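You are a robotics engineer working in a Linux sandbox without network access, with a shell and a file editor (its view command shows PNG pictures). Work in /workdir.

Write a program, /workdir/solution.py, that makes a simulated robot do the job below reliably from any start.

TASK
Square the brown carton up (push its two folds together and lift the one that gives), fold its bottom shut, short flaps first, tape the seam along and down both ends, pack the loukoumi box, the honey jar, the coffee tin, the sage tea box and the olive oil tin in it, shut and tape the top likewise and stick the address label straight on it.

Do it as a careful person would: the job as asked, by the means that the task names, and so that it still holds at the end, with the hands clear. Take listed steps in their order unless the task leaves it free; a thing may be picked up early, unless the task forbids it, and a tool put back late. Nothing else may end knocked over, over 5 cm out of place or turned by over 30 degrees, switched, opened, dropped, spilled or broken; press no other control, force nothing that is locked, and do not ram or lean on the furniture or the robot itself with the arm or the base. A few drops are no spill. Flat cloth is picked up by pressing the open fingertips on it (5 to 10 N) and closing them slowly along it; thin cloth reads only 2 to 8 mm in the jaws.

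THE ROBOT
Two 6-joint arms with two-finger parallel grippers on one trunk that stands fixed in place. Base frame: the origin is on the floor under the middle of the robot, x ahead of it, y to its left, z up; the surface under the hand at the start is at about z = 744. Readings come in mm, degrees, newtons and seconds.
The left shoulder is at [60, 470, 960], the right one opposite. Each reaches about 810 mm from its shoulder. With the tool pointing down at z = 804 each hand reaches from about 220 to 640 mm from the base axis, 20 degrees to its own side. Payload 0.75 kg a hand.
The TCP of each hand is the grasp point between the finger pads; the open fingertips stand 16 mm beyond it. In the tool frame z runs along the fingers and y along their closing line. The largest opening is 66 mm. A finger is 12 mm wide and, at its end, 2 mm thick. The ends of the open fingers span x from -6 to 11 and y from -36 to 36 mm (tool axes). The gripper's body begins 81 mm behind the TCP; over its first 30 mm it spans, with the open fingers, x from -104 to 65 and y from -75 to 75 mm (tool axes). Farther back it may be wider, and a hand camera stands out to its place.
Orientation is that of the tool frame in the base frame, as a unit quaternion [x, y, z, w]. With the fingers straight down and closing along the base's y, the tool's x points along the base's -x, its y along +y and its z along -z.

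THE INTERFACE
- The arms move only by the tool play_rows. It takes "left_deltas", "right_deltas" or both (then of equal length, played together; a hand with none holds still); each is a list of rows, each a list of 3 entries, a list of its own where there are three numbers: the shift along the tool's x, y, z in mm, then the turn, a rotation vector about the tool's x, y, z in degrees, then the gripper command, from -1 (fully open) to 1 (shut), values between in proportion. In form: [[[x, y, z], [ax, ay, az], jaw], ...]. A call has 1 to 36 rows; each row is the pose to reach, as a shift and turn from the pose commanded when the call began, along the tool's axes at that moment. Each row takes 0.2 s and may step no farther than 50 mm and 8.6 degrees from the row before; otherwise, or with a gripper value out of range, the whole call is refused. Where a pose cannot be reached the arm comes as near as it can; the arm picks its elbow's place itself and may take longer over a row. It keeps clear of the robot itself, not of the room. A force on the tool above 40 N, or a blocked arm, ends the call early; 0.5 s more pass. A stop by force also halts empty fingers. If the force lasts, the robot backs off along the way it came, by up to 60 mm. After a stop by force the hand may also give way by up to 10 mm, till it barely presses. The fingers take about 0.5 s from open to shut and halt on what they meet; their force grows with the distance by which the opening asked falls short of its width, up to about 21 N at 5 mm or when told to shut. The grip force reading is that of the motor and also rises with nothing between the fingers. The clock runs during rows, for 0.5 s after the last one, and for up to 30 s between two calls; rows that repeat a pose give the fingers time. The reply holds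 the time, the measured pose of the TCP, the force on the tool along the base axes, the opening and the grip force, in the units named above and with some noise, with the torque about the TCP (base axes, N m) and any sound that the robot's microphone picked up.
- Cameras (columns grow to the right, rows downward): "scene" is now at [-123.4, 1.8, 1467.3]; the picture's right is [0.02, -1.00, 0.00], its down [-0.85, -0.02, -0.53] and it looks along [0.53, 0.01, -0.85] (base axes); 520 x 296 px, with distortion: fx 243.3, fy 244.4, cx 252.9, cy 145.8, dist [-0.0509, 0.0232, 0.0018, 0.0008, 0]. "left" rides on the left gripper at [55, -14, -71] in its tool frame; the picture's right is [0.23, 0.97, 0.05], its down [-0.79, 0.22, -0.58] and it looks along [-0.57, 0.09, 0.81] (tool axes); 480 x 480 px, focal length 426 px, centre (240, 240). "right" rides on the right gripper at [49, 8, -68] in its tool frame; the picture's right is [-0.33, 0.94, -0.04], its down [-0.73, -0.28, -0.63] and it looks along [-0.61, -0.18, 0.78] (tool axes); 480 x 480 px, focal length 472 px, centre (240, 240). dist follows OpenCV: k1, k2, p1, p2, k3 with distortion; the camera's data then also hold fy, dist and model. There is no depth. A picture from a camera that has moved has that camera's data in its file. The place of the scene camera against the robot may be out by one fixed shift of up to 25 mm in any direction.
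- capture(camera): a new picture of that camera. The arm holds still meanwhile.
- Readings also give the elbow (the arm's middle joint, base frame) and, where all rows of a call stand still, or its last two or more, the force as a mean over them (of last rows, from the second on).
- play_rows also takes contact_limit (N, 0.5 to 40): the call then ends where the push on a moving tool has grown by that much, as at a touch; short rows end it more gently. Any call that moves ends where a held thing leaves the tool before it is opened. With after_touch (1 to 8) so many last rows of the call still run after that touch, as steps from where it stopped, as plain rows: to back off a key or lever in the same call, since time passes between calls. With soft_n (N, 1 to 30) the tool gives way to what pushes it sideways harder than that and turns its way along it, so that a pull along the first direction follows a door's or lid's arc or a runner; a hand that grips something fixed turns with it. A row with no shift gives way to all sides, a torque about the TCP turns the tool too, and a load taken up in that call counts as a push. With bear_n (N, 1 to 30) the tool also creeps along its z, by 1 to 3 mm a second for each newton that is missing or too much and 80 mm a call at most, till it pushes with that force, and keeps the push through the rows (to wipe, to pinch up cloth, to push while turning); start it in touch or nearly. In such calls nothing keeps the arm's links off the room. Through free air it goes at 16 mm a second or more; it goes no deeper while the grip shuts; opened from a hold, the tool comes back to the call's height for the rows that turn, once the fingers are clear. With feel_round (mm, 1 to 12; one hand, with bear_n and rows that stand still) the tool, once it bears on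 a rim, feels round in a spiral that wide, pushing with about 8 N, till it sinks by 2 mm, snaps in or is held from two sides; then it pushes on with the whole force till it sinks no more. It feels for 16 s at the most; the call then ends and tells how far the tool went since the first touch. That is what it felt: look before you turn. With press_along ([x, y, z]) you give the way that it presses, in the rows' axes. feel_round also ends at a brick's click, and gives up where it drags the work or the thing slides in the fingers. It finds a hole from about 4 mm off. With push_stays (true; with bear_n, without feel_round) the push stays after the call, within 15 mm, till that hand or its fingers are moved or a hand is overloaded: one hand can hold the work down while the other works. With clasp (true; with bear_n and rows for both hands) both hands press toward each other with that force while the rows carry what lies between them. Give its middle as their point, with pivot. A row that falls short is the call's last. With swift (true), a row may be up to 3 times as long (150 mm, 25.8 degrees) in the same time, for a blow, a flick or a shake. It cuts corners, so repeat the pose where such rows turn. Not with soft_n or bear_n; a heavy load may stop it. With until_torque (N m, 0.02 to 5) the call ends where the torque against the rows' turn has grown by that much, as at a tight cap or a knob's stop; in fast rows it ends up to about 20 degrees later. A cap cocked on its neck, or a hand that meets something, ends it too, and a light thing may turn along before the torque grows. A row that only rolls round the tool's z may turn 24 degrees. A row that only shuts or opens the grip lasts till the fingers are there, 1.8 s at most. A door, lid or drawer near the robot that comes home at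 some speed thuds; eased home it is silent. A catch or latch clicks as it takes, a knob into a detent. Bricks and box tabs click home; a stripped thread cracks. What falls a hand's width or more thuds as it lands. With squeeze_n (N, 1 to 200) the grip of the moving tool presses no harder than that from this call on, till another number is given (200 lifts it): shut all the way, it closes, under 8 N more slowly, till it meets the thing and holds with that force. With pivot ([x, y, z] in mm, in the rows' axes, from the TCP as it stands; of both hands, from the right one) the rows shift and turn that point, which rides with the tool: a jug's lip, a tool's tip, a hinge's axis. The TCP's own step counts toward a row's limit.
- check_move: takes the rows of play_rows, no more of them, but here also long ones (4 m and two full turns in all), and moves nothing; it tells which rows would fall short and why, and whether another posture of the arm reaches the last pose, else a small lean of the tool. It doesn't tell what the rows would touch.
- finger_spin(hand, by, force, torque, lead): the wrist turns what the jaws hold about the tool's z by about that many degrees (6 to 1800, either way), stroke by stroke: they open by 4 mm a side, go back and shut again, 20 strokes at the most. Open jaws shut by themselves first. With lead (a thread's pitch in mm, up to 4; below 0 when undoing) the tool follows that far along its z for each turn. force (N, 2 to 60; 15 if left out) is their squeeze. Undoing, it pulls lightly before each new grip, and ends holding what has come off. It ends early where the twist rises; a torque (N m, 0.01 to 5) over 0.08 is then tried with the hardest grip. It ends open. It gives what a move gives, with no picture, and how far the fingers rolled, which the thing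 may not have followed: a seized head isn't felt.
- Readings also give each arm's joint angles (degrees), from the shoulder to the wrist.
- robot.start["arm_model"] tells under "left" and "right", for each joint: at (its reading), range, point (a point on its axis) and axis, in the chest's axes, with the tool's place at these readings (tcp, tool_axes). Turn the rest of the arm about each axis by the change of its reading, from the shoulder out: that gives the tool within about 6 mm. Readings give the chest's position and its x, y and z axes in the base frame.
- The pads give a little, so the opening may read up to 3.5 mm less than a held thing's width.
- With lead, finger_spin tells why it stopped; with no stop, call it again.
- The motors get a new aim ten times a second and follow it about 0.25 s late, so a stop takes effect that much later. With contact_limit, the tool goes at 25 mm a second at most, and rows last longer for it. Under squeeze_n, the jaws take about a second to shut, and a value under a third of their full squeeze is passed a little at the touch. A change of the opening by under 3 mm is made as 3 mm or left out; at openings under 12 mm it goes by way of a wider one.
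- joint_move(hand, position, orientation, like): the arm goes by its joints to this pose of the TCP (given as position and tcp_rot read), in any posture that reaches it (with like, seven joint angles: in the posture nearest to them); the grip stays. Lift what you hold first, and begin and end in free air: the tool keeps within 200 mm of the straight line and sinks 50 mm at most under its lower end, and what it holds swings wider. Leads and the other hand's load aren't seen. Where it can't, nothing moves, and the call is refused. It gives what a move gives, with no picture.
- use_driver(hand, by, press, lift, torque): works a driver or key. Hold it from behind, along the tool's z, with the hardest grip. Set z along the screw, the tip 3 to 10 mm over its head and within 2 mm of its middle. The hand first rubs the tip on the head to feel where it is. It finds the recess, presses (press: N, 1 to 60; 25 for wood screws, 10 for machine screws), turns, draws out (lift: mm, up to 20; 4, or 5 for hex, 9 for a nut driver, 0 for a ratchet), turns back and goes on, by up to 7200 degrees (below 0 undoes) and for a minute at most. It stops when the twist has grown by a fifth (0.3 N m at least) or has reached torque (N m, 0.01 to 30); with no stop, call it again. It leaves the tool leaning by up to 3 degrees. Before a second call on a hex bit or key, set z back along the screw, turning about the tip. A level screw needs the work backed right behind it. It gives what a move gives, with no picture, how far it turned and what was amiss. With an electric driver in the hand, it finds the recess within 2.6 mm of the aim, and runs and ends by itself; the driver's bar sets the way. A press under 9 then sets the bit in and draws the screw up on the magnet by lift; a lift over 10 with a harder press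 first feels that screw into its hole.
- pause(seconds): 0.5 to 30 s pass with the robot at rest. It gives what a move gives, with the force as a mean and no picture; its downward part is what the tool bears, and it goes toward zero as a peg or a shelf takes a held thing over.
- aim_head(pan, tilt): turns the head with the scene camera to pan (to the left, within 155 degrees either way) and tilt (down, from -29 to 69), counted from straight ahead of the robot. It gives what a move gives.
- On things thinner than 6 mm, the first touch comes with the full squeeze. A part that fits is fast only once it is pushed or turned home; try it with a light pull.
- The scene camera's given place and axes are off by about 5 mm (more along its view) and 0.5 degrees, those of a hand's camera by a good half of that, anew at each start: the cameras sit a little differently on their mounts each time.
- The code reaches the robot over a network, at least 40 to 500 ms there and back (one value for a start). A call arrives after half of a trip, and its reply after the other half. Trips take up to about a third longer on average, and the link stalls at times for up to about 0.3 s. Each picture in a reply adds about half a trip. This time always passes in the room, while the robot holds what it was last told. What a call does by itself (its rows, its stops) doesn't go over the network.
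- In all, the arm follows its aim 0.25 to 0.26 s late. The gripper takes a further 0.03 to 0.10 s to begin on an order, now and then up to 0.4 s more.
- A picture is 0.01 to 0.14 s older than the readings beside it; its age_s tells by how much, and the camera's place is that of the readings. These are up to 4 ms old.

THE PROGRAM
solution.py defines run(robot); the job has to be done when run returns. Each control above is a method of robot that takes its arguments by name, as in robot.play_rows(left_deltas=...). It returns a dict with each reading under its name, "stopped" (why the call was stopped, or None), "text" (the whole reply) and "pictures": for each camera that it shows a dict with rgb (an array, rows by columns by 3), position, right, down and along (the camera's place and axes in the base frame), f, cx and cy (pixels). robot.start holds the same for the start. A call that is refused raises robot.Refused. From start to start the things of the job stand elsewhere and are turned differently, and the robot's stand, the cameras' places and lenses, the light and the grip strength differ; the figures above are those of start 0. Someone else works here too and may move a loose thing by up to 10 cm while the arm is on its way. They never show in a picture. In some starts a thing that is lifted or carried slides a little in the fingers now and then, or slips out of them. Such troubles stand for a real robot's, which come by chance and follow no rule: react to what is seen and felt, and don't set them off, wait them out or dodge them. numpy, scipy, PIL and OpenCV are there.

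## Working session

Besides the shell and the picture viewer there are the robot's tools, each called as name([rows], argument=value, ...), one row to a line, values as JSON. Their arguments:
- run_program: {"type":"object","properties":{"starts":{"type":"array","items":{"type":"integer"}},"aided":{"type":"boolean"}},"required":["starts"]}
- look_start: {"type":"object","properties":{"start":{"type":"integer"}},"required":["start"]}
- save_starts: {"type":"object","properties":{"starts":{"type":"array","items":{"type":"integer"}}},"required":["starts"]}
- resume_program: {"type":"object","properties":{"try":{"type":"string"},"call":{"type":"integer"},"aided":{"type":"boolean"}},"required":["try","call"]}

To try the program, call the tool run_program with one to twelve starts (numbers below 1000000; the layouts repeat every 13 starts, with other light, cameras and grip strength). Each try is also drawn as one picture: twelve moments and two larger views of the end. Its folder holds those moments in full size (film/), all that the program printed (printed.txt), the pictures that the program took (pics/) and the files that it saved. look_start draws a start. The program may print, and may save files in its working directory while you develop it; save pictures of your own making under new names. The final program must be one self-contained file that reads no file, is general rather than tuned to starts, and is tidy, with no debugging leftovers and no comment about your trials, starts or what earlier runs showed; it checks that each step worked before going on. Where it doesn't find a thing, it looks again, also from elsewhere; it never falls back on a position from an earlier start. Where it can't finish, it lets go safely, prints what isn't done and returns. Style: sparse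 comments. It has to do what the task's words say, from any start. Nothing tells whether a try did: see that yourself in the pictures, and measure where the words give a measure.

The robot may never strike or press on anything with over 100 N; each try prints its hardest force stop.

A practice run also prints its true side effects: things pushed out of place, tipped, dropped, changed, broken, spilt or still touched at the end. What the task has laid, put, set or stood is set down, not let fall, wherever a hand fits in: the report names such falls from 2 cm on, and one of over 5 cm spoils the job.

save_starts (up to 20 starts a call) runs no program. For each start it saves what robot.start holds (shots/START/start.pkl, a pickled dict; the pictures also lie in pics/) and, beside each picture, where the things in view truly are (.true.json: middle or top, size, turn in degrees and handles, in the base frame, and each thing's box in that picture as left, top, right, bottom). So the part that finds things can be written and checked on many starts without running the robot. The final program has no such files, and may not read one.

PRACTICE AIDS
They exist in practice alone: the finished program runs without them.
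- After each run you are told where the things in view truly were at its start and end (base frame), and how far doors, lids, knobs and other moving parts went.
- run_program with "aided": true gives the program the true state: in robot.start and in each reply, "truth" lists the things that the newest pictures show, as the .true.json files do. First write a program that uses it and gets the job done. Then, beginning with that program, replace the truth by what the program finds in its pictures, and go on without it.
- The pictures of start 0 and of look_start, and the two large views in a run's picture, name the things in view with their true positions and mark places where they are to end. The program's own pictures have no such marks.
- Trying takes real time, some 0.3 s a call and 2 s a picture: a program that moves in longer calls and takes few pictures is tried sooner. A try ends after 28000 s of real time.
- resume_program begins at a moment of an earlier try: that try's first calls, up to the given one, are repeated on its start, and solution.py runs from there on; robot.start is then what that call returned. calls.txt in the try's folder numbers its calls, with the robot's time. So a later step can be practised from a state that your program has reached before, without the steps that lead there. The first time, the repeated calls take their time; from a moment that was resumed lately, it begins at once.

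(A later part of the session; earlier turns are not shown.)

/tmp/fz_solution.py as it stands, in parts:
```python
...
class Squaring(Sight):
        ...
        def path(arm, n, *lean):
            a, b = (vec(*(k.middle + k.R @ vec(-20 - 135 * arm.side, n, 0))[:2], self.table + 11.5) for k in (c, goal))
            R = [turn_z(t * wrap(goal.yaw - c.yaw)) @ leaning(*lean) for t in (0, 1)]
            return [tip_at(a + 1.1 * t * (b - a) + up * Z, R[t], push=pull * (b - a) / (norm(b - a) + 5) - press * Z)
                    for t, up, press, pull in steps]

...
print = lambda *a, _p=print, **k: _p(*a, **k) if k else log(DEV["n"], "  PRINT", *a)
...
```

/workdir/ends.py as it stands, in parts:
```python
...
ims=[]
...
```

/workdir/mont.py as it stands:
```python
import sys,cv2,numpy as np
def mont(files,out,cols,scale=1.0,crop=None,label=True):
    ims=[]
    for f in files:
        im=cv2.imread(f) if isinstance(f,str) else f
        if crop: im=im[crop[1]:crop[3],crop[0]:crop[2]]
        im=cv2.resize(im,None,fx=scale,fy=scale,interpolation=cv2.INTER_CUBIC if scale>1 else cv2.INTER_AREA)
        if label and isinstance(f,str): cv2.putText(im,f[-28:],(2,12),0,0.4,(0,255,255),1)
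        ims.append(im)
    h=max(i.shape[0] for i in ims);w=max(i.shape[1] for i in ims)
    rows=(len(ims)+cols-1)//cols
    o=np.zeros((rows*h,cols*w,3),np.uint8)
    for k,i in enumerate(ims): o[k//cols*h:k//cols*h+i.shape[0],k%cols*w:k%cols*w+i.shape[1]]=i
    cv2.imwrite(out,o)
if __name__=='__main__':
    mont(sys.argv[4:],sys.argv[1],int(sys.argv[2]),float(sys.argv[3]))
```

```bash
cd /workdir; python3 ends.py 153; cat ends.py; ls runs/153_start258/film; cat src/tape.py
```

```text
#!/usr/bin/env python3
"""ends.py RUN : last film frame of each start, cropped"""
import sys,glob,cv2,numpy as np
from mont import mont
ims=[]
for d in sorted(glob.glob(f'/workdir/runs/{sys.argv[1]}_start*')):
    im=cv2.imread(sorted(glob.glob(d+'/film/*.png'))[-1]);h,w=im.shape[:2]
    im=cv2.resize(im[int(h*.15):int(h*.78),int(w*.25):int(w*.8)],(620,400),interpolation=cv2.INTER_CUBIC)
    im=(255*(im/255.)**0.8).astype(np.uint8);cv2.putText(im,d.split('start')[1],(3,26),0,1,(0,255,255),2);ims.append(im)
while len(ims)%3: ims.append(np.zeros_like(ims[0]))
cv2.imwrite('/workdir/v/a.png',cv2.resize(np.vstack([np.hstack(ims[i:i+3]) for i in range(0,len(ims),3)]),None,fx=.8,fy=.8,interpolation=cv2.INTER_AREA))
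00_0s.png
01_627s.png
02_905s.png
03_1070s.png
04_1219s.png
05_1295s.png
06_1400s.png
07_1438s.png
08_1510s.png
09_1533s.png
10_1564s.png
11_1624s.png


# ---------------------------------------------------------------- taping

class Taping(Shutting):
    def gun_path(self, place, inward, first, swing):
        """Up from a place of the gun till it hangs from the jaws, and down; it turns in them, its nose on the table.

        The jaws cannot hold it out far, so on the way down its nose skims the table as it tilts."""
        p, R = self.gun or hanging(*USUAL_HANG)
        nose = vec(*place.p[:2], self.table) + gun_axes(place) @ (HANDLE - 29 * Z) + turn_z(place.yaw) @ vec(200, 0, 29)
        near = inward * unit((shoulder("right") - place.p) * [1, 1, 0])
        hold, tip = vec(-186 - first / 3, 0, 8 - first / 11), (p + R @ NOSE)[[2, 0]]
        up = ((85, 0, 0, first, 0), (40, 0, 0, first, 0), (0, 0, 0, first, 0), (80, 0, 0, (first + 45) / 2, swing / 2),
              (156, 0, 0, 45, swing), (206, 0, .4, 28, swing), (246, 0, 1, 0, swing))
        down = [(norm(tip) * cosd(slant) + gap - (HANDLE + hold)[2], norm(tip) * sind(slant) - 175, share,
                 slant + heading(tip), swing)
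                for slant, gap, share in ((18, 30, .6), (21, 6, .5), (30, 1, .4), (39, -3, .3))]
        down += [(95, 22, .15, (first + 50) / 2, swing / 2), (2, 0, 0, first, 0)]
        return [Way(nose + turn_z(place.yaw + turn) @ (hold + vec(-draw, 0, height)) + share * near,
                    leaning(tilt, place.yaw + turn, place.toppled))
                for height, draw, share, tilt, turn in (*up, *down)]

    def tip_gun(self, gun):
        """Tips a gun that has come to stand on its edge back onto its plate."""
        arm, R, boxes = self.right, gun_axes(gun), self.carton.boxes()
        hub, standing = gun.p + R @ vec(35, 8.5, 0), self.room.pop(GUN)
        options = [[tip_at(hub + out * R[:, 2] + up * Z, leaning(tilt, heading(-R[:, 2]) + skew, roll))
                    for out, up in ((60, 110), (60, 30), (26, 30), (-38, 48), (-38, 110))]
                   for tilt, skew, roll in product((20, 35), (0, 40, -40), range(0, 360, 45))]
        ways = self.approach(arm, options, [boxes + standing] * 2 + [boxes] * 3, jaw_for(14))
        self.moved.add(GUN)
        self.move(arm, *ways, step=7)
        expect(self.see_thing(GUN).toppled % 180 == 0, "the tape gun still stands on its edge")

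    def draw_gun(self, gun):
        """Draws a gun by its hub toward its place, or away from the shoulder if that is too near."""
        arm, boxes, out = self.right, self.carton.boxes(), (gun.p - shoulder("right")) * [1, 1, 0]
        hub = gun.p + gun_axes(gun) @ vec(35, -5 if gun.toppled else 8.5, 0) + 25 * Z
        shift = (self.gun_home.p - gun.p) * [1, 1, 0] if self.gun_home else max(340 - norm(out), 0) * unit(out)
        expect(norm(shift) > 20, "there is no room to take the tape gun")
        steps = (0, 70, 0, 0), (0, 8, 0, 0), (0, 0, 8, 0), (0, 0, 8, 5), (1, 0, 8, 5), (1, 0, 8, 0), (1, 70, 0, 0)
        kinds = grid((0, 20, 35), range(0, 360, 45), (0, 180))
        options = [[tip_at(hub + t * shift + up * Z, leaning(*kind), jaw_for(14 if pull else 40),
                           pull * unit(shift) - press * Z) for t, up, press, pull in steps] for kind in kinds]
        ways, q = self.choose(arm, options, boxes, 40, 0.05 * kinds[:, 0])
        self.moved.add(self.note(gun).name)
        self.travel(arm, q[0], boxes, jaw_for(40))
        self.move(arm, *ways, step=6)

    def plan_gun(self, gun):
        """A gun that has slipped out is taken up where it lies, but still goes back to the place it had."""
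        home = self.gun_home or gun
        turn = wrap(gun.yaw + gun.toppled - home.yaw)
        swings, turns = ((0, 20, -20, 45, -45), (turn % 360, turn % -360)) if gun.toppled else ((0, 20, -20), [turn])
        kinds, options = grid((0, 50, 100, 160, -50), (45, 35, 25, 12, 0), swings, turns), []
        for *hold, turn in kinds:
            stops = [home.at(home.p, home.yaw + share * turn) for share in (0.75, 0.5, 0.25, 0) if self.gun_home]
            options.append(self.gun_path(gun, *hold)[:7] + [self.gun_path(stop, *hold)[6] for stop in stops]
                           + self.gun_path(home, *hold)[7:])
        costs = np.abs(kinds[:, :3] - [0, 30, 0]) @ [0.02, 0.07, 0.15]
        del self.room[GUN]
        planned, q = self.choose(self.right, options, self.carton.boxes(), 66, costs)
        self.gun_hold = kinds[options.index(planned), :3]
        return planned, q

    def take_gun(self):
        if self.see_thing(GUN).toppled % 180:
            self.tip_gun(self.things[GUN])
        try:
            planned, q = self.plan_gun(self.things[GUN])
        except Trouble:
            self.draw_gun(self.things[GUN])
            planned, q = self.plan_gun(self.see_thing(GUN))
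        arm, gun = self.right, self.note(self.things[GUN])
        self.travel(arm, q[0], self.carton.boxes() + self.room.pop(GUN), OPEN)
        self.confirm(arm, gun, 16)
        ways, self.things[GUN] = self.gun_path(self.things[GUN], *self.gun_hold), gun
        self.move(arm, ways[1], step=12, free=True)
        self.move(arm, ways[2], step=10)
        self.grasp(arm, "tape gun", 22, 5)
        arm.load, arm.load_at, self.gun_home = 2.0, vec(-40, 16, 40), self.gun_home or gun
        self.move(arm, ways[3], planned[4], step=8)
        arm.load, arm.load_at = 3.5, vec(0, 16, 125)
        self.move(arm, *planned[5:-6], step=12)
        self.see_gun()

    def gun_way(self, roller, lean, toward, push=NO_PUSH):
        """The roller at this place, its axis level, the handle leaning toward a heading."""
        p, R = self.gun
        go = turn_z(toward)[:, 0]
        axis = np.cross(Z, go)
        tool = rot(axis, lean) @ np.column_stack([-Z, -go, axis]) @ R.T
        self.right.push_at = p + R @ ROLLER
        return Way(roller - tool @ self.right.push_at, tool, push=push)

    def swing_gun(self, roller, lean):
        """Brings the roller over the carton with the gun hanging all the way."""
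        (p, R), aim, c = self.gun, self.right.aim, self.carton
        nose, _, axis = (aim.R @ R).T
        go = unit(np.cross(axis, Z))
        now = np.r_[aim.p + aim.R @ (p + R @ ROLLER), np.degrees(np.arctan2(-nose @ go, -nose[2])), heading(go)]
        goal = np.r_[roller, lean, now[4] + wrap(c.yaw - now[4])]
        vias = [goal + np.r_[c.R @ vec(s, 10, n), -less, 0]
                for s, n, less in product((170, 230), (0, -50, -100), (10, 25))]
        options = [[self.gun_way(g[:3], *g[3:]) for leg in ((now, via), (via, goal)) for g in np.linspace(*leg, 6)[1:]]
                   for via in vias]
        ways, _ = self.choose(self.right, options, c.boxes(), least=-8, here=True)
        self.move(self.right, *ways, step=18, turn=4, free=True)

    def put_gun_back(self):
        arm, home, nearer = self.right, self.gun_home, vec(0, 60, 120, 200)
        self.move(arm, self.gun_path(home, *self.gun_hold)[6], step=14, turn=4)
        with suppress(Trouble):
            self.see_gun()
        options = [self.gun_path(home, *self.gun_hold + by * X)[7:] for by in nearer]
        ways, _ = self.choose(arm, options, costs=0.05 * nearer, room=-np.inf, least=-np.inf, here=True)
        self.move(arm, *ways[:2], step=12, turn=3)
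        arm.load, arm.load_at = 2.0, vec(-40, 16, 40)
        self.move(arm, *ways[2:], step=8)
        arm.load, arm.push_at, arm.held = 0.0, np.zeros(3), []
        self.things[GUN], self.gun = home, None
        self.jaws(arm, OPEN)
        self.move(arm, back(ways[-1], 0, 98))
        gun = self.see_thing(GUN)
        expect(norm(gun.p - home.p) < 35 and not gun.toppled, "the tape gun is not back in its place")
        self.gun_home = None

    def hold_seam(self):
        c, arm = self.carton, self.left
        kinds = grid((45, 60, 68), (0, 12, 25), (0, 180))
        options = [[tip_at(c.middle + (55 + up) * Z - (90 - 33 * sind(skew)) * c.R[:, 0],
                           leaning(tilt, c.yaw + skew, roll), push=-push * Z)
                    for up, push in ((80, 0), (40, 0), (0, 4), (0, 12))] for tilt, skew, roll in kinds]
        shut = c.folded(90, 90, 90)
        boxes = [c.boxes(), [], [], touched(shut.boxes(), 60)]
        ways = self.approach(arm, options, boxes, OPEN, costs=0.25 * kinds[:, 1], room=8, least=-2)
        self.check_carton()
        self.move(arm, *ways, step=8)
        self.carton = shut
        c = self.see_carton()
        expect(abs((arm.tip - c.middle) @ c.across) < 20, "the left hand does not hold both flaps down")

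    def lay_strip(self):
        """Tape from beyond the seam's middle to its right end and down that wall."""
        self.take_gun()
        self.hold_seam()
        c, arm = self.carton, self.right
        a, top = c.R[:, 0], c.middle + 64.5 * Z
        self.swing_gun(top - 40 * a + 35 * Z, 38)
        self.see_gun()

        def way(s, z, lean, down=0, against=0):
            return self.gun_way(top + s * a + z * Z, lean, c.yaw, -down * Z - against * a)

        def roll(*steps):
            self.move(arm, *[way(*step) for step in steps], step=6, turn=4)

        leans = vec(88, 85, 82, 79)
        options = [[way(128, -1, 52), way(140, -24, lean), way(120, -60, lean)] for lean in leans]
        ways, _ = self.choose(arm, options, costs=88 - leans, mate=False, here=True)
        lean, level, wall = leans[options.index(ways)], 0, 134
        roll((-40, 4, 38))
        for s in (-40, -40, -38, 0, 122):
            roll((s, level, 37.2 - s / 54, 7))
            level -= np.clip(1.3 * (arm.aim.p - arm.p)[2], -1, 3) * (s < 100)
        self.spy()
        roll((128, level / 2 - 1, 52, 4, 1), (141, -6, 74, 1, 1), (145, -24, lean, 1))
        for z in (-26, -28, -39, -50, -60):
            roll((wall, z, lean, 1, 6.5))
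            wall -= np.clip(1.3 * (arm.aim.p - arm.p) @ a, -1, 6)
        self.debug(lean, wall, level)
        self.spy()
        roll((160, -59, lean - 5), (175, -60, 30), (235, -45, 15))
        self.move(self.left, back(self.left.aim, 0, 15), back(self.left.aim, 40, 80))
        self.put_gun_back()
        self.check_strip()

    def check_strip(self):
        """Looks from elsewhere too, as the fingers may hide a part of it."""
        c, warmth = self.carton, 0
        patches = [(range(s, s + 40, 3), [-52.5], side * np.arange(5, 11)) for s in (-20, 65) for side in (1, -1)]
        patches.append(([124], range(-33, -20, 2), range(-8, 9, 2)))
        for sight in ((300, -200), (80, -45)), ((320, -160), (124, -26)), ((260, -230), (110, -40)):
            self.face(self.right, *(c.middle + c.R @ vec(*at, 0) for at in sight), c.boxes())
            self.see_carton()
            warmth = np.maximum(warmth, [self.contrast(grid(s, z, n), grid(s, z, (-62, -54, -46, 46, 54, 62)),
                                                       [1, -0.5, 0]) for s, z, n in patches])
            self.debug(100 * warmth)
            if min(warmth) > 0.035:
                return
        raise Trouble("the tape does not lie along the seam and down the end")
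```

View /workdir/v/a.png

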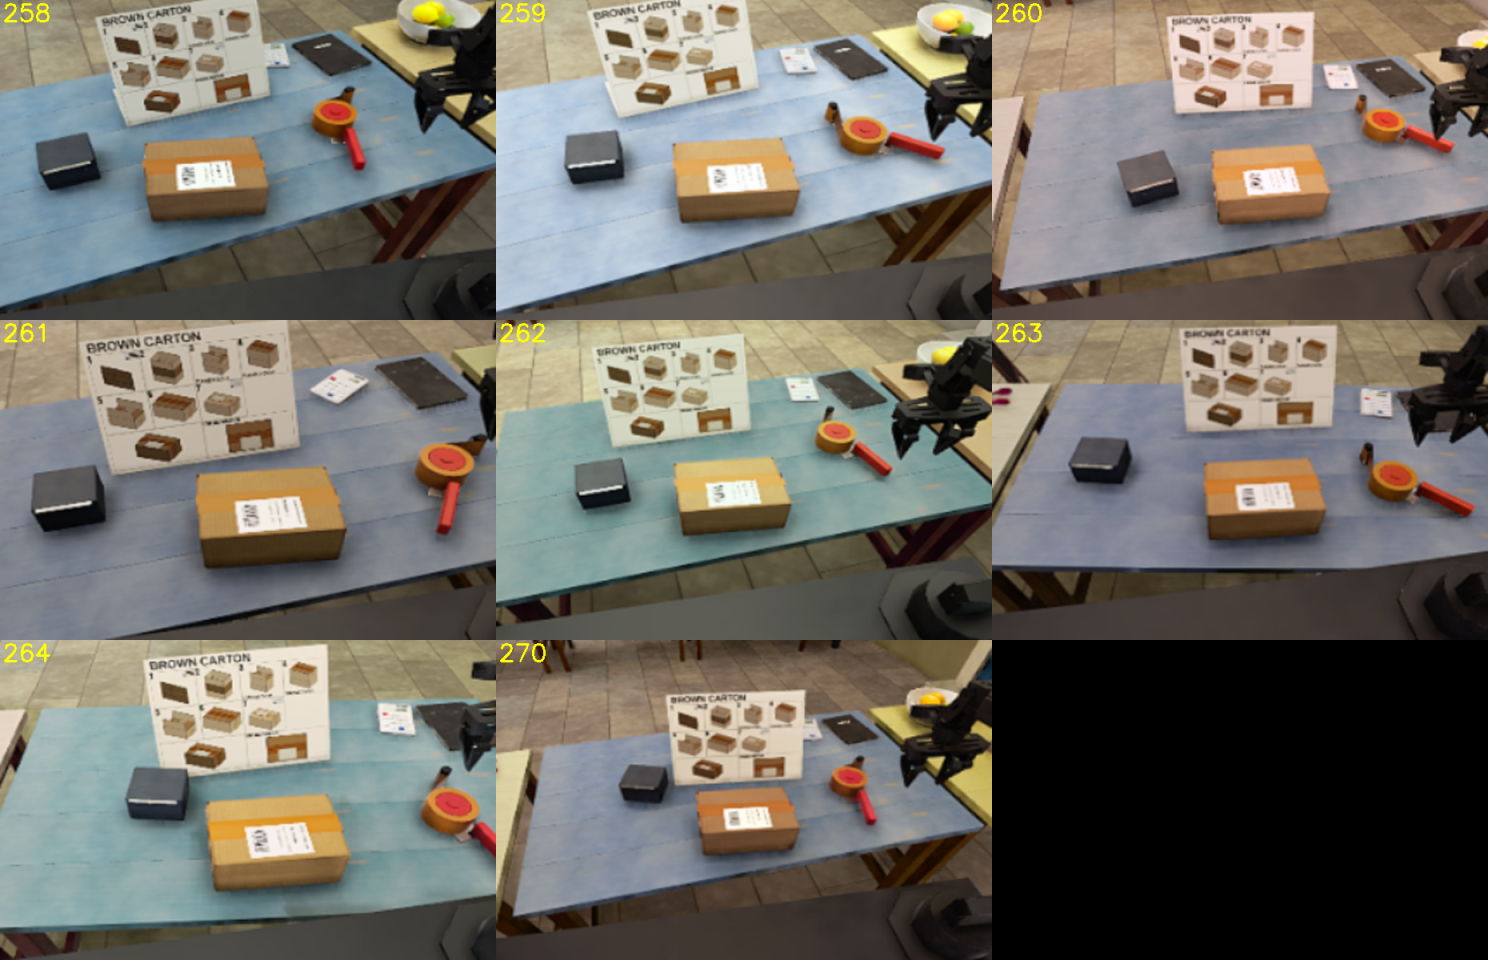

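View /workdir/runs/153_start270/film.png

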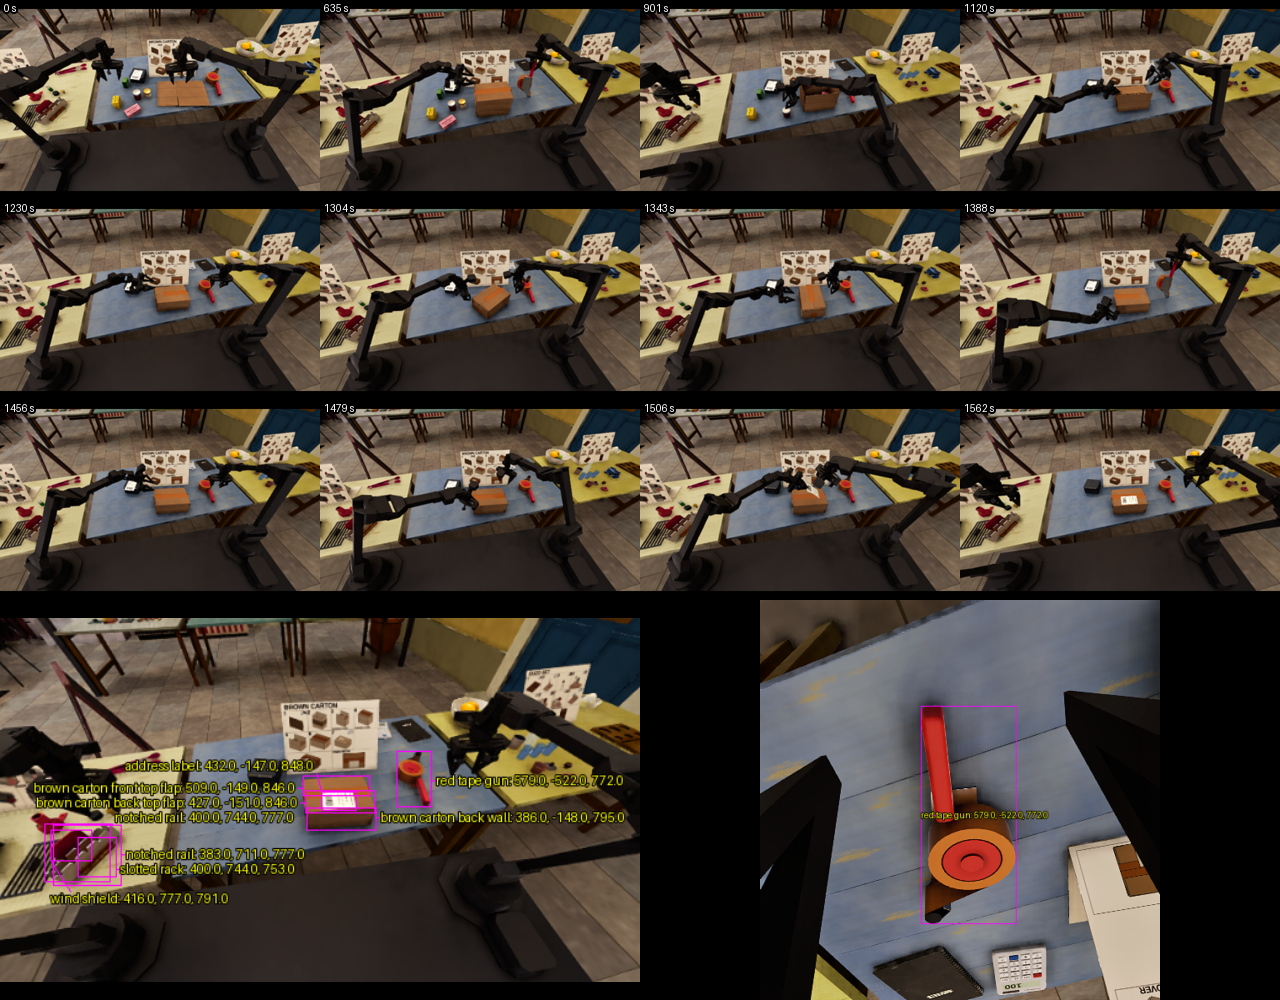

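run_program(starts=[265,266,267,268,269,271,272,273])

```text
start 265: the program ran to its end; ended at 1481 s after 623 calls; force stops 0; side effects: none; picture: runs/154_start265/film.png
truly, at the start (base frame, mm): brown carton middle [494.0, -184.0, 741.0], turned -95.0 degrees; loukoumi box middle [431.0, 92.0, 755.0], turned 173.0 degrees; brown carton inside top [450.0, -179.0, 823.0], turned -95.0 degrees; honey jar middle [307.0, 100.0, 772.0], turned -133.0 degrees; coffee tin middle [357.0, 285.0, 777.0], turned 4.0 degrees; sage tea box middle [567.0, 227.0, 773.0], turned -168.0 degrees; olive oil tin middle [439.0, 173.0, 777.0], turned -158.0 degrees; address label middle [575.0, 116.0, 815.0], turned -103.0 degrees; brown carton left bottom flap middle [411.0, -135.0, 748.0], turned to 0.0 degrees (shut 90.0, open 0.0); brown carton front bottom flap middle [403.0, -175.0, 741.0], turned to 0.0 degrees (shut 90.0, open 0.0); brown carton left wall middle [498.0, -144.0, 748.0], turned to 2.0 degrees (shut 90.0, open 0.0); brown carton back bottom flap middle [388.0, -334.0, 751.0], turned to 0.0 degrees (shut 90.0, open 0.0); brown carton back wall middle [479.0, -343.0, 751.0], turned to 178.0 degrees (shut 90.0, open 0.0); brown carton left top flap middle [585.0, -152.0, 748.0], turned to 0.0 degrees (shut 90.0, open 0.0); brown carton front top flap middle [585.0, -192.0, 741.0], turned to 0.0 degrees (shut 90.0, open 0.0); brown carton back top flap middle [570.0, -351.0, 751.0], turned to 0.0 degrees (shut 90.0, open 0.0)
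truly, at the end (base frame, mm): address label middle [376.0, -192.0, 844.0], turned 175.0 degrees; brown carton right top flap middle [410.0, -276.0, 839.0], turned to 89.9 degrees (shut 90.0, open 0.0); brown carton right wall middle [407.0, -316.0, 792.0], turned to 89.6 degrees (shut 90.0, open 0.0); notched rail middle [394.0, 622.0, 773.0], turned -43.0 degrees; notched rail middle [419.0, 649.0, 773.0], turned -43.0 degrees; wind shield middle [443.0, 675.0, 787.0], turned -43.0 degrees; slotted rack middle [419.0, 649.0, 749.0], turned -43.0 degrees; brown carton back top flap middle [377.0, -191.0, 842.0], turned to 90.2 degrees (shut 90.0, open 0.0); brown carton front top flap middle [459.0, -198.0, 842.0], turned to 90.2 degrees (shut 90.0, open 0.0); red tape gun middle [530.0, -577.0, 768.0], turned 8.0 degrees; brown carton back wall middle [337.0, -187.0, 792.0], turned to 90.4 degrees (shut 90.0, open 0.0); brown carton left top flap middle [426.0, -114.0, 839.0], turned to 89.9 degrees (shut 90.0, open 0.0); battery middle [520.0, 773.0, 764.0], turned -107.0 degrees
truly, parts that move: brown carton left bottom flap turns from 90 (shut) to 0 (open) degrees: 0 at the start, 0 to 117.2 on the way, 89.7 at the end; brown carton front bottom flap turns from 90 (shut) to 0 (open) degrees: 0 at the start, -3.5 to 90.3 on the way, 90 at the end; brown carton left wall turns from 90 (shut) to 0 (open) degrees: 2 at the start, 2 to 100.7 on the way, 89.6 at the end; brown carton back bottom flap turns from 90 (shut) to 0 (open) degrees: 0 at the start, -4.9 to 90.3 on the way, 90 at the end; brown carton back wall turns from 90 (shut) to 0 (open) degrees: 178 at the start, 79.3 to 178 on the way, 90.4 at the end; brown carton left top flap turns from 90 (shut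) to 0 (open) degrees: 0 at the start, 0 to 99.7 on the way, 89.9 at the end; brown carton front top flap turns from 90 (shut) to 0 (open) degrees: 0 at the start, -1.1 to 90.3 on the way, 90.2 at the end; brown carton back top flap turns from 90 (shut) to 0 (open) degrees: 0 at the start, -7.6 to 90.3 on the way, 90.2 at the end

start 266: the program ran to its end; ended at 1855 s after 667 calls; force stops 0; side effects: none; picture: runs/154_start266/film.png
truly, at the start (base frame, mm): loukoumi box middle [293.0, 139.0, 747.0], turned 126.0 degrees; brown carton inside top [270.0, -165.0, 815.0], turned -110.0 degrees; honey jar middle [382.0, 77.0, 762.0], turned 154.0 degrees; coffee tin middle [436.0, 216.0, 765.0], turned 58.0 degrees; sage tea box middle [415.0, 337.0, 764.0], turned 27.0 degrees; olive oil tin middle [314.0, 350.0, 765.0], turned -105.0 degrees; address label middle [579.0, 48.0, 806.0], turned -64.0 degrees; brown carton left top flap middle [408.0, -172.0, 740.0], turned to 0.0 degrees (shut 90.0, open 0.0); brown carton left wall middle [326.0, -142.0, 740.0], turned to 2.0 degrees (shut 90.0, open 0.0); brown carton front top flap middle [398.0, -211.0, 733.0], turned to 0.0 degrees (shut 90.0, open 0.0); brown carton left bottom flap middle [244.0, -113.0, 740.0], turned to 0.0 degrees (shut 90.0, open 0.0); brown carton back top flap middle [344.0, -361.0, 742.0], turned to 0.0 degrees (shut 90.0, open 0.0); label feeder middle [602.0, 59.0, 769.0], turned -64.0 degrees; brown carton back wall middle [258.0, -330.0, 742.0], turned to 178.0 degrees (shut 90.0, open 0.0); brown carton back bottom flap middle [172.0, -300.0, 742.0], turned to 0.0 degrees (shut 90.0, open 0.0); leaflet middle [773.0, -247.0, 864.0], turned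 -99.0 degrees
truly, at the end (base frame, mm): address label middle [321.0, -172.0, 836.0], turned 174.0 degrees; red tape gun middle [401.0, -585.0, 760.0], turned 5.0 degrees; brown carton back top flap middle [319.0, -169.0, 834.0], turned to 90.2 degrees (shut 90.0, open 0.0); brown carton front top flap middle [401.0, -175.0, 834.0], turned to 90.2 degrees (shut 90.0, open 0.0); notched rail middle [497.0, 717.0, 764.0], turned -10.0 degrees; brown carton back wall middle [278.0, -166.0, 784.0], turned to 90.3 degrees (shut 90.0, open 0.0); notched rail middle [519.0, 748.0, 764.0], turned -10.0 degrees; brown carton left top flap middle [366.0, -91.0, 830.0], turned to 89.9 degrees (shut 90.0, open 0.0); slotted rack middle [519.0, 748.0, 741.0], turned -10.0 degrees; wind shield middle [525.0, 783.0, 777.0], turned -10.0 degrees
truly, parts that move: brown carton left top flap turns from 90 (shut) to 0 (open) degrees: 0 at the start, 0 to 99.1 on the way, 89.9 at the end; brown carton left wall turns from 90 (shut) to 0 (open) degrees: 2 at the start, 2 to 107.3 on the way, 89.7 at the end; brown carton front top flap turns from 90 (shut) to 0 (open) degrees: 0 at the start, -1.4 to 90.3 on the way, 90.2 at the end; brown carton left bottom flap turns from 90 (shut) to 0 (open) degrees: 0 at the start, 0 to 112.5 on the way, 89.8 at the end; brown carton back top flap turns from 90 (shut) to 0 (open) degrees: 0 at the start, -9.6 to 90.3 on the way, 90.2 at the end; brown carton back wall turns from 90 (shut) to 0 (open) degrees: 178 at the start, 72.7 to 178 on the way, 90.3 at the end; brown carton back bottom flap turns from 90 (shut) to 0 (open) degrees: 0 at the start, -12.7 to 90.3 on the way, 90 at the end; brown carton front bottom flap turns from 90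 (shut) to 0 (open) degrees: 0 at the start, -3.4 to 90.3 on the way, 90 at the end
Once more, as the coffee tin has moved.

start 267: the program ran to its end; ended at 1693 s after 635 calls; force stops 0; side effects: none; picture: runs/154_start267/film.png
truly, at the start (base frame, mm): brown carton middle [368.0, -202.0, 742.0], turned -94.0 degrees; loukoumi box middle [457.0, -18.0, 758.0], turned -104.0 degrees; brown carton inside top [324.0, -199.0, 824.0], turned -94.0 degrees; honey jar middle [342.0, 134.0, 773.0], turned -47.0 degrees; coffee tin middle [450.0, 245.0, 779.0], turned -13.0 degrees; sage tea box middle [356.0, 223.0, 776.0], turned 66.0 degrees; olive oil tin middle [518.0, 182.0, 779.0], turned -124.0 degrees; address label middle [563.0, 23.0, 816.0], turned -103.0 degrees; brown carton left bottom flap middle [284.0, -156.0, 749.0], turned to 0.0 degrees (shut 90.0, open 0.0); brown carton left wall middle [371.0, -162.0, 749.0], turned to 2.0 degrees (shut 90.0, open 0.0); brown carton front bottom flap middle [277.0, -195.0, 742.0], turned to 0.0 degrees (shut 90.0, open 0.0); brown carton left top flap middle [459.0, -169.0, 749.0], turned to 0.0 degrees (shut 90.0, open 0.0); brown carton front top flap middle [460.0, -209.0, 742.0], turned to 0.0 degrees (shut 90.0, open 0.0); label feeder middle [588.0, 18.0, 778.0], turned -103.0 degrees; brown carton back bottom flap middle [265.0, -355.0, 752.0], turned to 0.0 degrees (shut 90.0, open 0.0); brown carton back wall middle [356.0, -362.0, 752.0], turned to 178.0 degrees (shut 90.0, open 0.0)
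truly, at the end (base frame, mm): address label middle [350.0, -172.0, 845.0], turned 176.0 degrees; red tape gun middle [348.0, -620.0, 769.0], turned 27.0 degrees; brown carton right wall middle [377.0, -295.0, 793.0], turned to 89.7 degrees (shut 90.0, open 0.0); brown carton back top flap middle [347.0, -170.0, 843.0], turned to 90.2 degrees (shut 90.0, open 0.0); brown carton front top flap middle [429.0, -177.0, 843.0], turned to 90.2 degrees (shut 90.0, open 0.0); notched rail middle [584.0, 620.0, 771.0], turned -13.0 degrees; brown carton back wall middle [306.0, -167.0, 793.0], turned to 90.3 degrees (shut 90.0, open 0.0); notched rail middle [592.0, 652.0, 771.0], turned -13.0 degrees; wind shield middle [599.0, 685.0, 784.0], turned -13.0 degrees; slotted rack middle [592.0, 652.0, 750.0], turned -13.0 degrees; brown carton left top flap middle [395.0, -93.0, 840.0], turned to 89.9 degrees (shut 90.0, open 0.0)
truly, parts that move: brown carton left bottom flap turns from 90 (shut) to 0 (open) degrees: 0 at the start, 0 to 117.5 on the way, 89.7 at the end; brown carton left wall turns from 90 (shut) to 0 (open) degrees: 2 at the start, 2 to 99.8 on the way, 89.7 at the end; brown carton front bottom flap turns from 90 (shut) to 0 (open) degrees: 0 at the start, -4.6 to 90.3 on the way, 90.1 at the end; brown carton left top flap turns from 90 (shut) to 0 (open) degrees: 0 at the start, 0 to 99.3 on the way, 89.9 at the end; brown carton front top flap turns from 90 (shut) to 0 (open) degrees: 0 at the start, -1.2 to 90.3 on the way, 90.2 at the end; brown carton back bottom flap turns from 90 (shut) to 0 (open) degrees: 0 at the start, -12.7 to 90.3 on the way, 90 at the end; brown carton back wall turns from 90 (shut) to 0 (open) degrees: 178 at the start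, 80.2 to 178 on the way, 90.3 at the end; brown carton back top flap turns from 90 (shut) to 0 (open) degrees: 0 at the start, -10.6 to 90.3 on the way, 90.2 at the end

start 268: the program ran to its end; ended at 1736 s after 656 calls; force stops 0; side effects: none; picture: runs/154_start268/film.png
truly, at the start (base frame, mm): loukoumi box middle [338.0, 90.0, 748.0], turned -1.0 degrees; brown carton inside top [401.0, -185.0, 814.0], turned -87.0 degrees; honey jar middle [553.0, 243.0, 764.0], turned 12.0 degrees; coffee tin middle [425.0, 229.0, 766.0], turned 162.0 degrees; sage tea box middle [333.0, 235.0, 766.0], turned -49.0 degrees; olive oil tin middle [420.0, 41.0, 766.0], turned 59.0 degrees; address label middle [539.0, 100.0, 806.0], turned -82.0 degrees; brown carton left bottom flap middle [356.0, -147.0, 739.0], turned to 0.0 degrees (shut 90.0, open 0.0); brown carton front bottom flap middle [354.0, -187.0, 733.0], turned to 0.0 degrees (shut 90.0, open 0.0); brown carton left wall middle [444.0, -143.0, 739.0], turned to 2.0 degrees (shut 90.0, open 0.0); brown carton back bottom flap middle [362.0, -347.0, 742.0], turned to 0.0 degrees (shut 90.0, open 0.0); label feeder middle [565.0, 104.0, 768.0], turned -82.0 degrees; brown carton back wall middle [453.0, -343.0, 742.0], turned to 178.0 degrees (shut 90.0, open 0.0); brown carton left top flap middle [531.0, -139.0, 739.0], turned to 0.0 degrees (shut 90.0, open 0.0); brown carton front top flap middle [537.0, -179.0, 733.0], turned to 0.0 degrees (shut 90.0, open 0.0); brown carton back top flap middle [544.0, -338.0, 742.0], turned to 0.0 degrees (shut 90.0, open 0.0)
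truly, at the end (base frame, mm): address label middle [354.0, -143.0, 836.0], turned 173.0 degrees; red tape gun middle [355.0, -634.0, 760.0], turned 7.0 degrees; brown carton right wall middle [379.0, -266.0, 783.0], turned to 87.8 degrees (shut 90.0, open 0.0); notched rail middle [533.0, 657.0, 764.0], turned -5.0 degrees; brown carton back top flap middle [350.0, -144.0, 834.0], turned to 90.2 degrees (shut 90.0, open 0.0); brown carton front top flap middle [432.0, -146.0, 834.0], turned to 90.2 degrees (shut 90.0, open 0.0); notched rail middle [536.0, 693.0, 764.0], turned -5.0 degrees; wind shield middle [540.0, 729.0, 778.0], turned -5.0 degrees; slotted rack middle [536.0, 693.0, 741.0], turned -5.0 degrees; brown carton back wall middle [309.0, -140.0, 783.0], turned to 92.2 degrees (shut 90.0, open 0.0)
truly, parts that move: brown carton left bottom flap turns from 90 (shut) to 0 (open) degrees: 0 at the start, 0 to 119.5 on the way, 89.7 at the end; brown carton front bottom flap turns from 90 (shut) to 0 (open) degrees: 0 at the start, -3.5 to 90.3 on the way, 90 at the end; brown carton left wall turns from 90 (shut) to 0 (open) degrees: 2 at the start, 2 to 99.4 on the way, 87.8 at the end; brown carton back bottom flap turns from 90 (shut) to 0 (open) degrees: 0 at the start, -2.6 to 90.3 on the way, 90 at the end; brown carton back wall turns from 90 (shut) to 0 (open) degrees: 178 at the start, 80.6 to 178 on the way, 92.2 at the end; brown carton left top flap turns from 90 (shut) to 0 (open) degrees: 0 at the start, 0 to 99.4 on the way, 89.9 at the end; brown carton front top flap turns from 90 (shut) to 0 (open) degrees: 0 at the start, -0.7 to 90.3 on the way, 90.2 at the end; brown carton back top flap turns from 90 (shut) to 0 (open) degrees: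 0 at the start, -4.6 to 90.3 on the way, 90.2 at the end
Once more, as a move ended early (right hand out of reach, approached as far as the arm can).
Once more, as the loukoumi box has moved.

start 269: the program ran to its end; ended at 1568 s after 631 calls; force stops 1, the hardest at 40 N; side effects: none; picture: runs/154_start269/film.png
truly, at the start (base frame, mm): brown carton middle [413.0, -163.0, 732.0], turned -124.0 degrees; loukoumi box middle [318.0, 124.0, 748.0], turned -92.0 degrees; brown carton inside top [375.0, -139.0, 814.0], turned -124.0 degrees; honey jar middle [311.0, 305.0, 764.0], turned -83.0 degrees; coffee tin middle [536.0, 244.0, 764.0], turned 155.0 degrees; sage tea box middle [414.0, 277.0, 767.0], turned 136.0 degrees; olive oil tin middle [404.0, 88.0, 764.0], turned -55.0 degrees; address label middle [573.0, 97.0, 805.0], turned -100.0 degrees; brown carton left wall middle [435.0, -130.0, 739.0], turned to 2.0 degrees (shut 90.0, open 0.0); brown carton left bottom flap middle [362.0, -81.0, 739.0], turned to 0.0 degrees (shut 90.0, open 0.0); brown carton front bottom flap middle [336.0, -113.0, 732.0], turned to 0.0 degrees (shut 90.0, open 0.0); brown carton left top flap middle [508.0, -178.0, 739.0], turned to 0.0 degrees (shut 90.0, open 0.0); brown carton front top flap middle [489.0, -214.0, 732.0], turned to 0.0 degrees (shut 90.0, open 0.0); brown carton back wall middle [324.0, -296.0, 742.0], turned to 178.0 degrees (shut 90.0, open 0.0); brown carton back bottom flap middle [248.0, -246.0, 742.0], turned to 0.0 degrees (shut 90.0, open 0.0); brown carton back top flap middle [400.0, -347.0, 742.0], turned to 0.0 degrees (shut 90.0, open 0.0)
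truly, at the end (base frame, mm): address label middle [353.0, -174.0, 835.0], turned 177.0 degrees; red tape gun middle [433.0, -580.0, 759.0], turned 54.0 degrees; brown carton right wall middle [381.0, -297.0, 783.0], turned to 89.7 degrees (shut 90.0, open 0.0); brown carton back top flap middle [348.0, -173.0, 833.0], turned to 90.2 degrees (shut 90.0, open 0.0); brown carton front top flap middle [430.0, -177.0, 833.0], turned to 90.2 degrees (shut 90.0, open 0.0); brown carton back wall middle [308.0, -170.0, 783.0], turned to 90.3 degrees (shut 90.0, open 0.0); notched rail middle [487.0, 734.0, 762.0], turned -6.0 degrees; notched rail middle [491.0, 769.0, 762.0], turned -6.0 degrees; brown carton left top flap middle [395.0, -94.0, 829.0], turned to 89.9 degrees (shut 90.0, open 0.0)
truly, parts that move: brown carton left wall turns from 90 (shut) to 0 (open) degrees: 2 at the start, 2 to 99.3 on the way, 89.7 at the end; brown carton left bottom flap turns from 90 (shut) to 0 (open) degrees: 0 at the start, 0 to 117.3 on the way, 89.7 at the end; brown carton front bottom flap turns from 90 (shut) to 0 (open) degrees: 0 at the start, -5.2 to 90.3 on the way, 90 at the end; brown carton left top flap turns from 90 (shut) to 0 (open) degrees: 0 at the start, 0 to 98.8 on the way, 89.9 at the end; brown carton front top flap turns from 90 (shut) to 0 (open) degrees: 0 at the start, -1.1 to 90.3 on the way, 90.2 at the end; brown carton back wall turns from 90 (shut) to 0 (open) degrees: 178 at the start, 80.7 to 178 on the way, 90.3 at the end; brown carton back bottom flap turns from 90 (shut) to 0 (open) degrees: 0 at the start, -11.7 to 90.3 on the way, 90 at the end; brown carton back top flap turns from 90 (shut) to 0 (open) degrees: 0 at the start, -10.6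 to 90.3 on the way, 90.2 at the end
Once more, as a move ended early (stopped in row 23 (right hand): the force on the tool passed its limit at 40 N (the readings are from after the stop)).

start 271: the program ran to its end; ended at 1555 s after 657 calls; force stops 0; side effects: none; picture: runs/154_start271/film.png
truly, at the start (base frame, mm): brown carton middle [495.0, -64.0, 741.0], turned -96.0 degrees; loukoumi box middle [436.0, 376.0, 756.0], turned 146.0 degrees; brown carton inside top [451.0, -59.0, 823.0], turned -96.0 degrees; honey jar middle [338.0, 278.0, 772.0], turned 80.0 degrees; coffee tin middle [572.0, 85.0, 777.0], turned -65.0 degrees; sage tea box middle [361.0, 137.0, 774.0], turned -27.0 degrees; olive oil tin middle [456.0, 148.0, 777.0], turned -100.0 degrees; address label middle [563.0, 202.0, 815.0], turned -79.0 degrees; brown carton left bottom flap middle [412.0, -15.0, 748.0], turned to 0.0 degrees (shut 90.0, open 0.0); brown carton front bottom flap middle [404.0, -55.0, 741.0], turned to 0.0 degrees (shut 90.0, open 0.0); brown carton back bottom flap middle [387.0, -213.0, 751.0], turned to 0.0 degrees (shut 90.0, open 0.0); brown carton left wall middle [499.0, -24.0, 748.0], turned to 2.0 degrees (shut 90.0, open 0.0); label feeder middle [589.0, 207.0, 777.0], turned -79.0 degrees; brown carton back wall middle [478.0, -223.0, 751.0], turned to 178.0 degrees (shut 90.0, open 0.0); brown carton left top flap middle [586.0, -34.0, 748.0], turned to 0.0 degrees (shut 90.0, open 0.0); brown carton front top flap middle [586.0, -74.0, 741.0], turned to 0.0 degrees (shut 90.0, open 0.0)
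truly, at the end (base frame, mm): address label middle [435.0, -96.0, 844.0], turned 177.0 degrees; notched rail middle [307.0, 753.0, 775.0], turned 64.0 degrees; notched rail middle [273.0, 770.0, 775.0], turned 64.0 degrees; wind shield middle [238.0, 787.0, 790.0], turned 64.0 degrees; red tape gun middle [624.0, -468.0, 768.0], turned -9.0 degrees; slotted rack middle [273.0, 770.0, 750.0], turned 64.0 degrees; brown carton back top flap middle [431.0, -99.0, 842.0], turned to 90.3 degrees (shut 90.0, open 0.0)
truly, parts that move: brown carton left bottom flap turns from 90 (shut) to 0 (open) degrees: 0 at the start, 0 to 119.1 on the way, 89.7 at the end; brown carton front bottom flap turns from 90 (shut) to 0 (open) degrees: 0 at the start, -3.3 to 90.3 on the way, 90 at the end; brown carton back bottom flap turns from 90 (shut) to 0 (open) degrees: 0 at the start, -2.9 to 90.3 on the way, 90 at the end; brown carton left wall turns from 90 (shut) to 0 (open) degrees: 2 at the start, 2 to 99.2 on the way, 87.6 at the end; brown carton back wall turns from 90 (shut) to 0 (open) degrees: 178 at the start, 80.8 to 178 on the way, 92.4 at the end; brown carton left top flap turns from 90 (shut) to 0 (open) degrees: 0 at the start, -1.2 to 99.3 on the way, 90 at the end; brown carton front top flap turns from 90 (shut) to 0 (open) degrees: 0 at the start, -1.4 to 90.3 on the way, 90.2 at the end; brown carton back top flap turns from 90 (shut) to 0 (open) degrees: 0 at the start, -2.1 to 90.3 on the way, 90.3 at the end

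start 272: the program ran to its end; ended at 1565 s after 690 calls; force stops 0; side effects: none; picture: runs/154_start272/film.png
truly, at the start (base frame, mm): brown carton middle [449.0, -65.0, 738.0], turned -79.0 degrees; loukoumi box middle [324.0, 170.0, 754.0], turned -137.0 degrees; brown carton inside top [405.0, -74.0, 820.0], turned -79.0 degrees; honey jar middle [502.0, 300.0, 768.0], turned -70.0 degrees; coffee tin middle [301.0, 334.0, 771.0], turned -174.0 degrees; sage tea box middle [430.0, 264.0, 772.0], turned -172.0 degrees; olive oil tin middle [426.0, 141.0, 771.0], turned 178.0 degrees; address label middle [566.0, 154.0, 812.0], turned -87.0 degrees; brown carton left bottom flap middle [355.0, -43.0, 745.0], turned to 0.0 degrees (shut 90.0, open 0.0); brown carton front bottom flap middle [359.0, -83.0, 738.0], turned to 0.0 degrees (shut 90.0, open 0.0); brown carton left wall middle [441.0, -26.0, 745.0], turned to 2.0 degrees (shut 90.0, open 0.0); brown carton back bottom flap middle [391.0, -240.0, 748.0], turned to 0.0 degrees (shut 90.0, open 0.0); brown carton left top flap middle [527.0, -9.0, 745.0], turned to 0.0 degrees (shut 90.0, open 0.0); brown carton front top flap middle [538.0, -47.0, 738.0], turned to 0.0 degrees (shut 90.0, open 0.0); brown carton back wall middle [480.0, -222.0, 748.0], turned to 178.0 degrees (shut 90.0, open 0.0); label feeder middle [592.0, 155.0, 774.0], turned -87.0 degrees
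truly, at the end (base frame, mm): address label middle [427.0, -150.0, 841.0], turned 177.0 degrees; notched rail middle [351.0, 726.0, 768.0], turned 10.0 degrees; red tape gun middle [577.0, -541.0, 765.0], turned 52.0 degrees; brown carton back top flap middle [426.0, -153.0, 839.0], turned to 90.2 degrees (shut 90.0, open 0.0); notched rail middle [371.0, 776.0, 768.0], turned 10.0 degrees; wind shield middle [340.0, 793.0, 781.0], turned 10.0 degrees; slotted rack middle [346.0, 760.0, 746.0], turned 10.0 degrees; brown carton back wall middle [385.0, -151.0, 789.0], turned to 92.4 degrees (shut 90.0, open 0.0); brown carton front top flap middle [508.0, -152.0, 839.0], turned to 90.2 degrees (shut 90.0, open 0.0)
truly, parts that move: brown carton left bottom flap turns from 90 (shut) to 0 (open) degrees: 0 at the start, 0 to 117.1 on the way, 89.7 at the end; brown carton front bottom flap turns from 90 (shut) to 0 (open) degrees: 0 at the start, -3.7 to 90.3 on the way, 90 at the end; brown carton left wall turns from 90 (shut) to 0 (open) degrees: 2 at the start, 2 to 99.9 on the way, 87.6 at the end; brown carton back bottom flap turns from 90 (shut) to 0 (open) degrees: 0 at the start, -2.9 to 90.3 on the way, 90 at the end; brown carton left top flap turns from 90 (shut) to 0 (open) degrees: 0 at the start, 0 to 99.7 on the way, 89.9 at the end; brown carton front top flap turns from 90 (shut) to 0 (open) degrees: 0 at the start, -0.3 to 90.3 on the way, 90.2 at the end; brown carton back wall turns from 90 (shut) to 0 (open) degrees: 178 at the start, 80.1 to 178 on the way, 92.4 at the end; brown carton back top flap turns from 90 (shut) to 0 (open) degrees: 0 at the start, -2 to 90.3 on the way, 90.2 at the end
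Once more, as a move ended early (left hand out of reach, approached as far as the arm can).

start 273: the program ran to its end; ended at 1574 s after 624 calls; force stops 0; side effects: none; picture: runs/154_start273/film.png
truly, at the start (base frame, mm): brown carton middle [462.0, -140.0, 746.0], turned -81.0 degrees; loukoumi box middle [358.0, 102.0, 761.0], turned 27.0 degrees; brown carton inside top [418.0, -147.0, 828.0], turned -81.0 degrees; honey jar middle [561.0, 271.0, 775.0], turned -93.0 degrees; coffee tin middle [426.0, 236.0, 782.0], turned 5.0 degrees; sage tea box middle [335.0, 230.0, 779.0], turned -167.0 degrees; olive oil tin middle [671.0, 144.0, 782.0], turned -80.0 degrees; address label middle [486.0, 102.0, 819.0], turned -76.0 degrees; brown carton left bottom flap middle [370.0, -115.0, 753.0], turned to 0.0 degrees (shut 90.0, open 0.0); brown carton front bottom flap middle [372.0, -155.0, 746.0], turned to 0.0 degrees (shut 90.0, open 0.0); brown carton left wall middle [456.0, -101.0, 753.0], turned to 2.0 degrees (shut 90.0, open 0.0); brown carton left top flap middle [542.0, -87.0, 753.0], turned to 0.0 degrees (shut 90.0, open 0.0); brown carton back bottom flap middle [398.0, -313.0, 756.0], turned to 0.0 degrees (shut 90.0, open 0.0); brown carton front top flap middle [552.0, -126.0, 746.0], turned to 0.0 degrees (shut 90.0, open 0.0); label feeder middle [511.0, 108.0, 782.0], turned -76.0 degrees; brown carton back wall middle [488.0, -298.0, 756.0], turned to 178.0 degrees (shut 90.0, open 0.0)
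truly, at the end (base frame, mm): address label middle [404.0, -167.0, 849.0], turned 177.0 degrees; brown carton right wall middle [434.0, -292.0, 797.0], turned to 89.7 degrees (shut 90.0, open 0.0); brown carton back top flap middle [400.0, -169.0, 847.0], turned to 90.2 degrees (shut 90.0, open 0.0); notched rail middle [434.0, 683.0, 746.0], turned 3.0 degrees; notched rail middle [431.0, 742.0, 776.0], turned 3.0 degrees; brown carton front top flap middle [482.0, -173.0, 847.0], turned to 90.2 degrees (shut 90.0, open 0.0); brown carton back wall middle [359.0, -167.0, 797.0], turned to 90.3 degrees (shut 90.0, open 0.0); slotted rack middle [387.0, 761.0, 754.0], turned 2.0 degrees; wind shield middle [386.0, 796.0, 790.0], turned 2.0 degrees; red tape gun middle [619.0, -591.0, 773.0], turned 39.0 degrees; brown carton left top flap middle [446.0, -90.0, 843.0], turned to 89.9 degrees (shut 90.0, open 0.0)
truly, parts that move: brown carton left bottom flap turns from 90 (shut) to 0 (open) degrees: 0 at the start, 0 to 116.8 on the way, 90 at the end; brown carton front bottom flap turns from 90 (shut) to 0 (open) degrees: 0 at the start, -2.5 to 90.3 on the way, 90 at the end; brown carton left wall turns from 90 (shut) to 0 (open) degrees: 2 at the start, 2 to 107.1 on the way, 89.7 at the end; brown carton left top flap turns from 90 (shut) to 0 (open) degrees: 0 at the start, 0 to 99.5 on the way, 89.9 at the end; brown carton back bottom flap turns from 90 (shut) to 0 (open) degrees: 0 at the start, -2.9 to 90.3 on the way, 90 at the end; brown carton front top flap turns from 90 (shut) to 0 (open) degrees: 0 at the start, -0.2 to 90.3 on the way, 90.2 at the end; brown carton back wall turns from 90 (shut) to 0 (open) degrees: 178 at the start, 72.9 to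 178 on the way, 90.3 at the end; brown carton back top flap turns from 90 (shut) to 0 (open) degrees: 0 at the start, -4 to 90.3 on the way, 90.2 at the end
```

```bash
cd /workdir && python3 ends.py 154 && cp v/a.png v/ends154.png && cat > t9.py <<'E'
import glob,json,os,cv2,numpy as np
rows=[]
for d in sorted(glob.glob('runs/15[34]_start*')):
    F=sorted(glob.glob(d+'/pics/*_right.png'),key=lambda f:int(os.path.basename(f).split('_')[0]))[13:];ims=[]
    for f in F:
        j=json.load(open(f[:-3]+'json'));a=j['along'];p=j['position']
        if a[1]>0.72 and abs(a[0])<0.3 and -0.72<a[2]<-0.4 and p[1]<-330 and 920<p[2]<1070:
            R=np.column_stack([j[k] for k in('right','down','along')]);im=cv2.imread(f)
            M=cv2.getRotationMatrix2D((240,240),np.degrees(np.arctan2(R[2,0],-R[2,1])),1.1);im=cv2.warpAffine(im,M,(480,480))
            im=cv2.resize((255*(im/255.)**.75).astype(np.uint8),(190,190),interpolation=cv2.INTER_AREA);cv2.putText(im,d[-3:]+':'+os.path.basename(f)[:3],(2,14),0,.5,(0,255,255));ims.append(im)
    print(d,len(ims))
    rows.append(np.hstack((ims+[np.zeros((190,190,3),np.uint8)]*4)[:4]))
cv2.imwrite('v/b.png',np.vstack([np.hstack(rows[i:i+2]) for i in range(0,16,2)]))
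E
python3 t9.py | tr '\n' ' '
```

```text
runs/153_start258 7 runs/153_start259 9 runs/153_start260 5 runs/153_start261 8 runs/153_start262 5 runs/153_start263 5 runs/153_start264 7 runs/153_start270 3 runs/154_start265 4 runs/154_start266 6 runs/154_start267 4 runs/154_start268 6 runs/154_start269 7 runs/154_start271 7 runs/154_start272 14 runs/154_start273 5 
```

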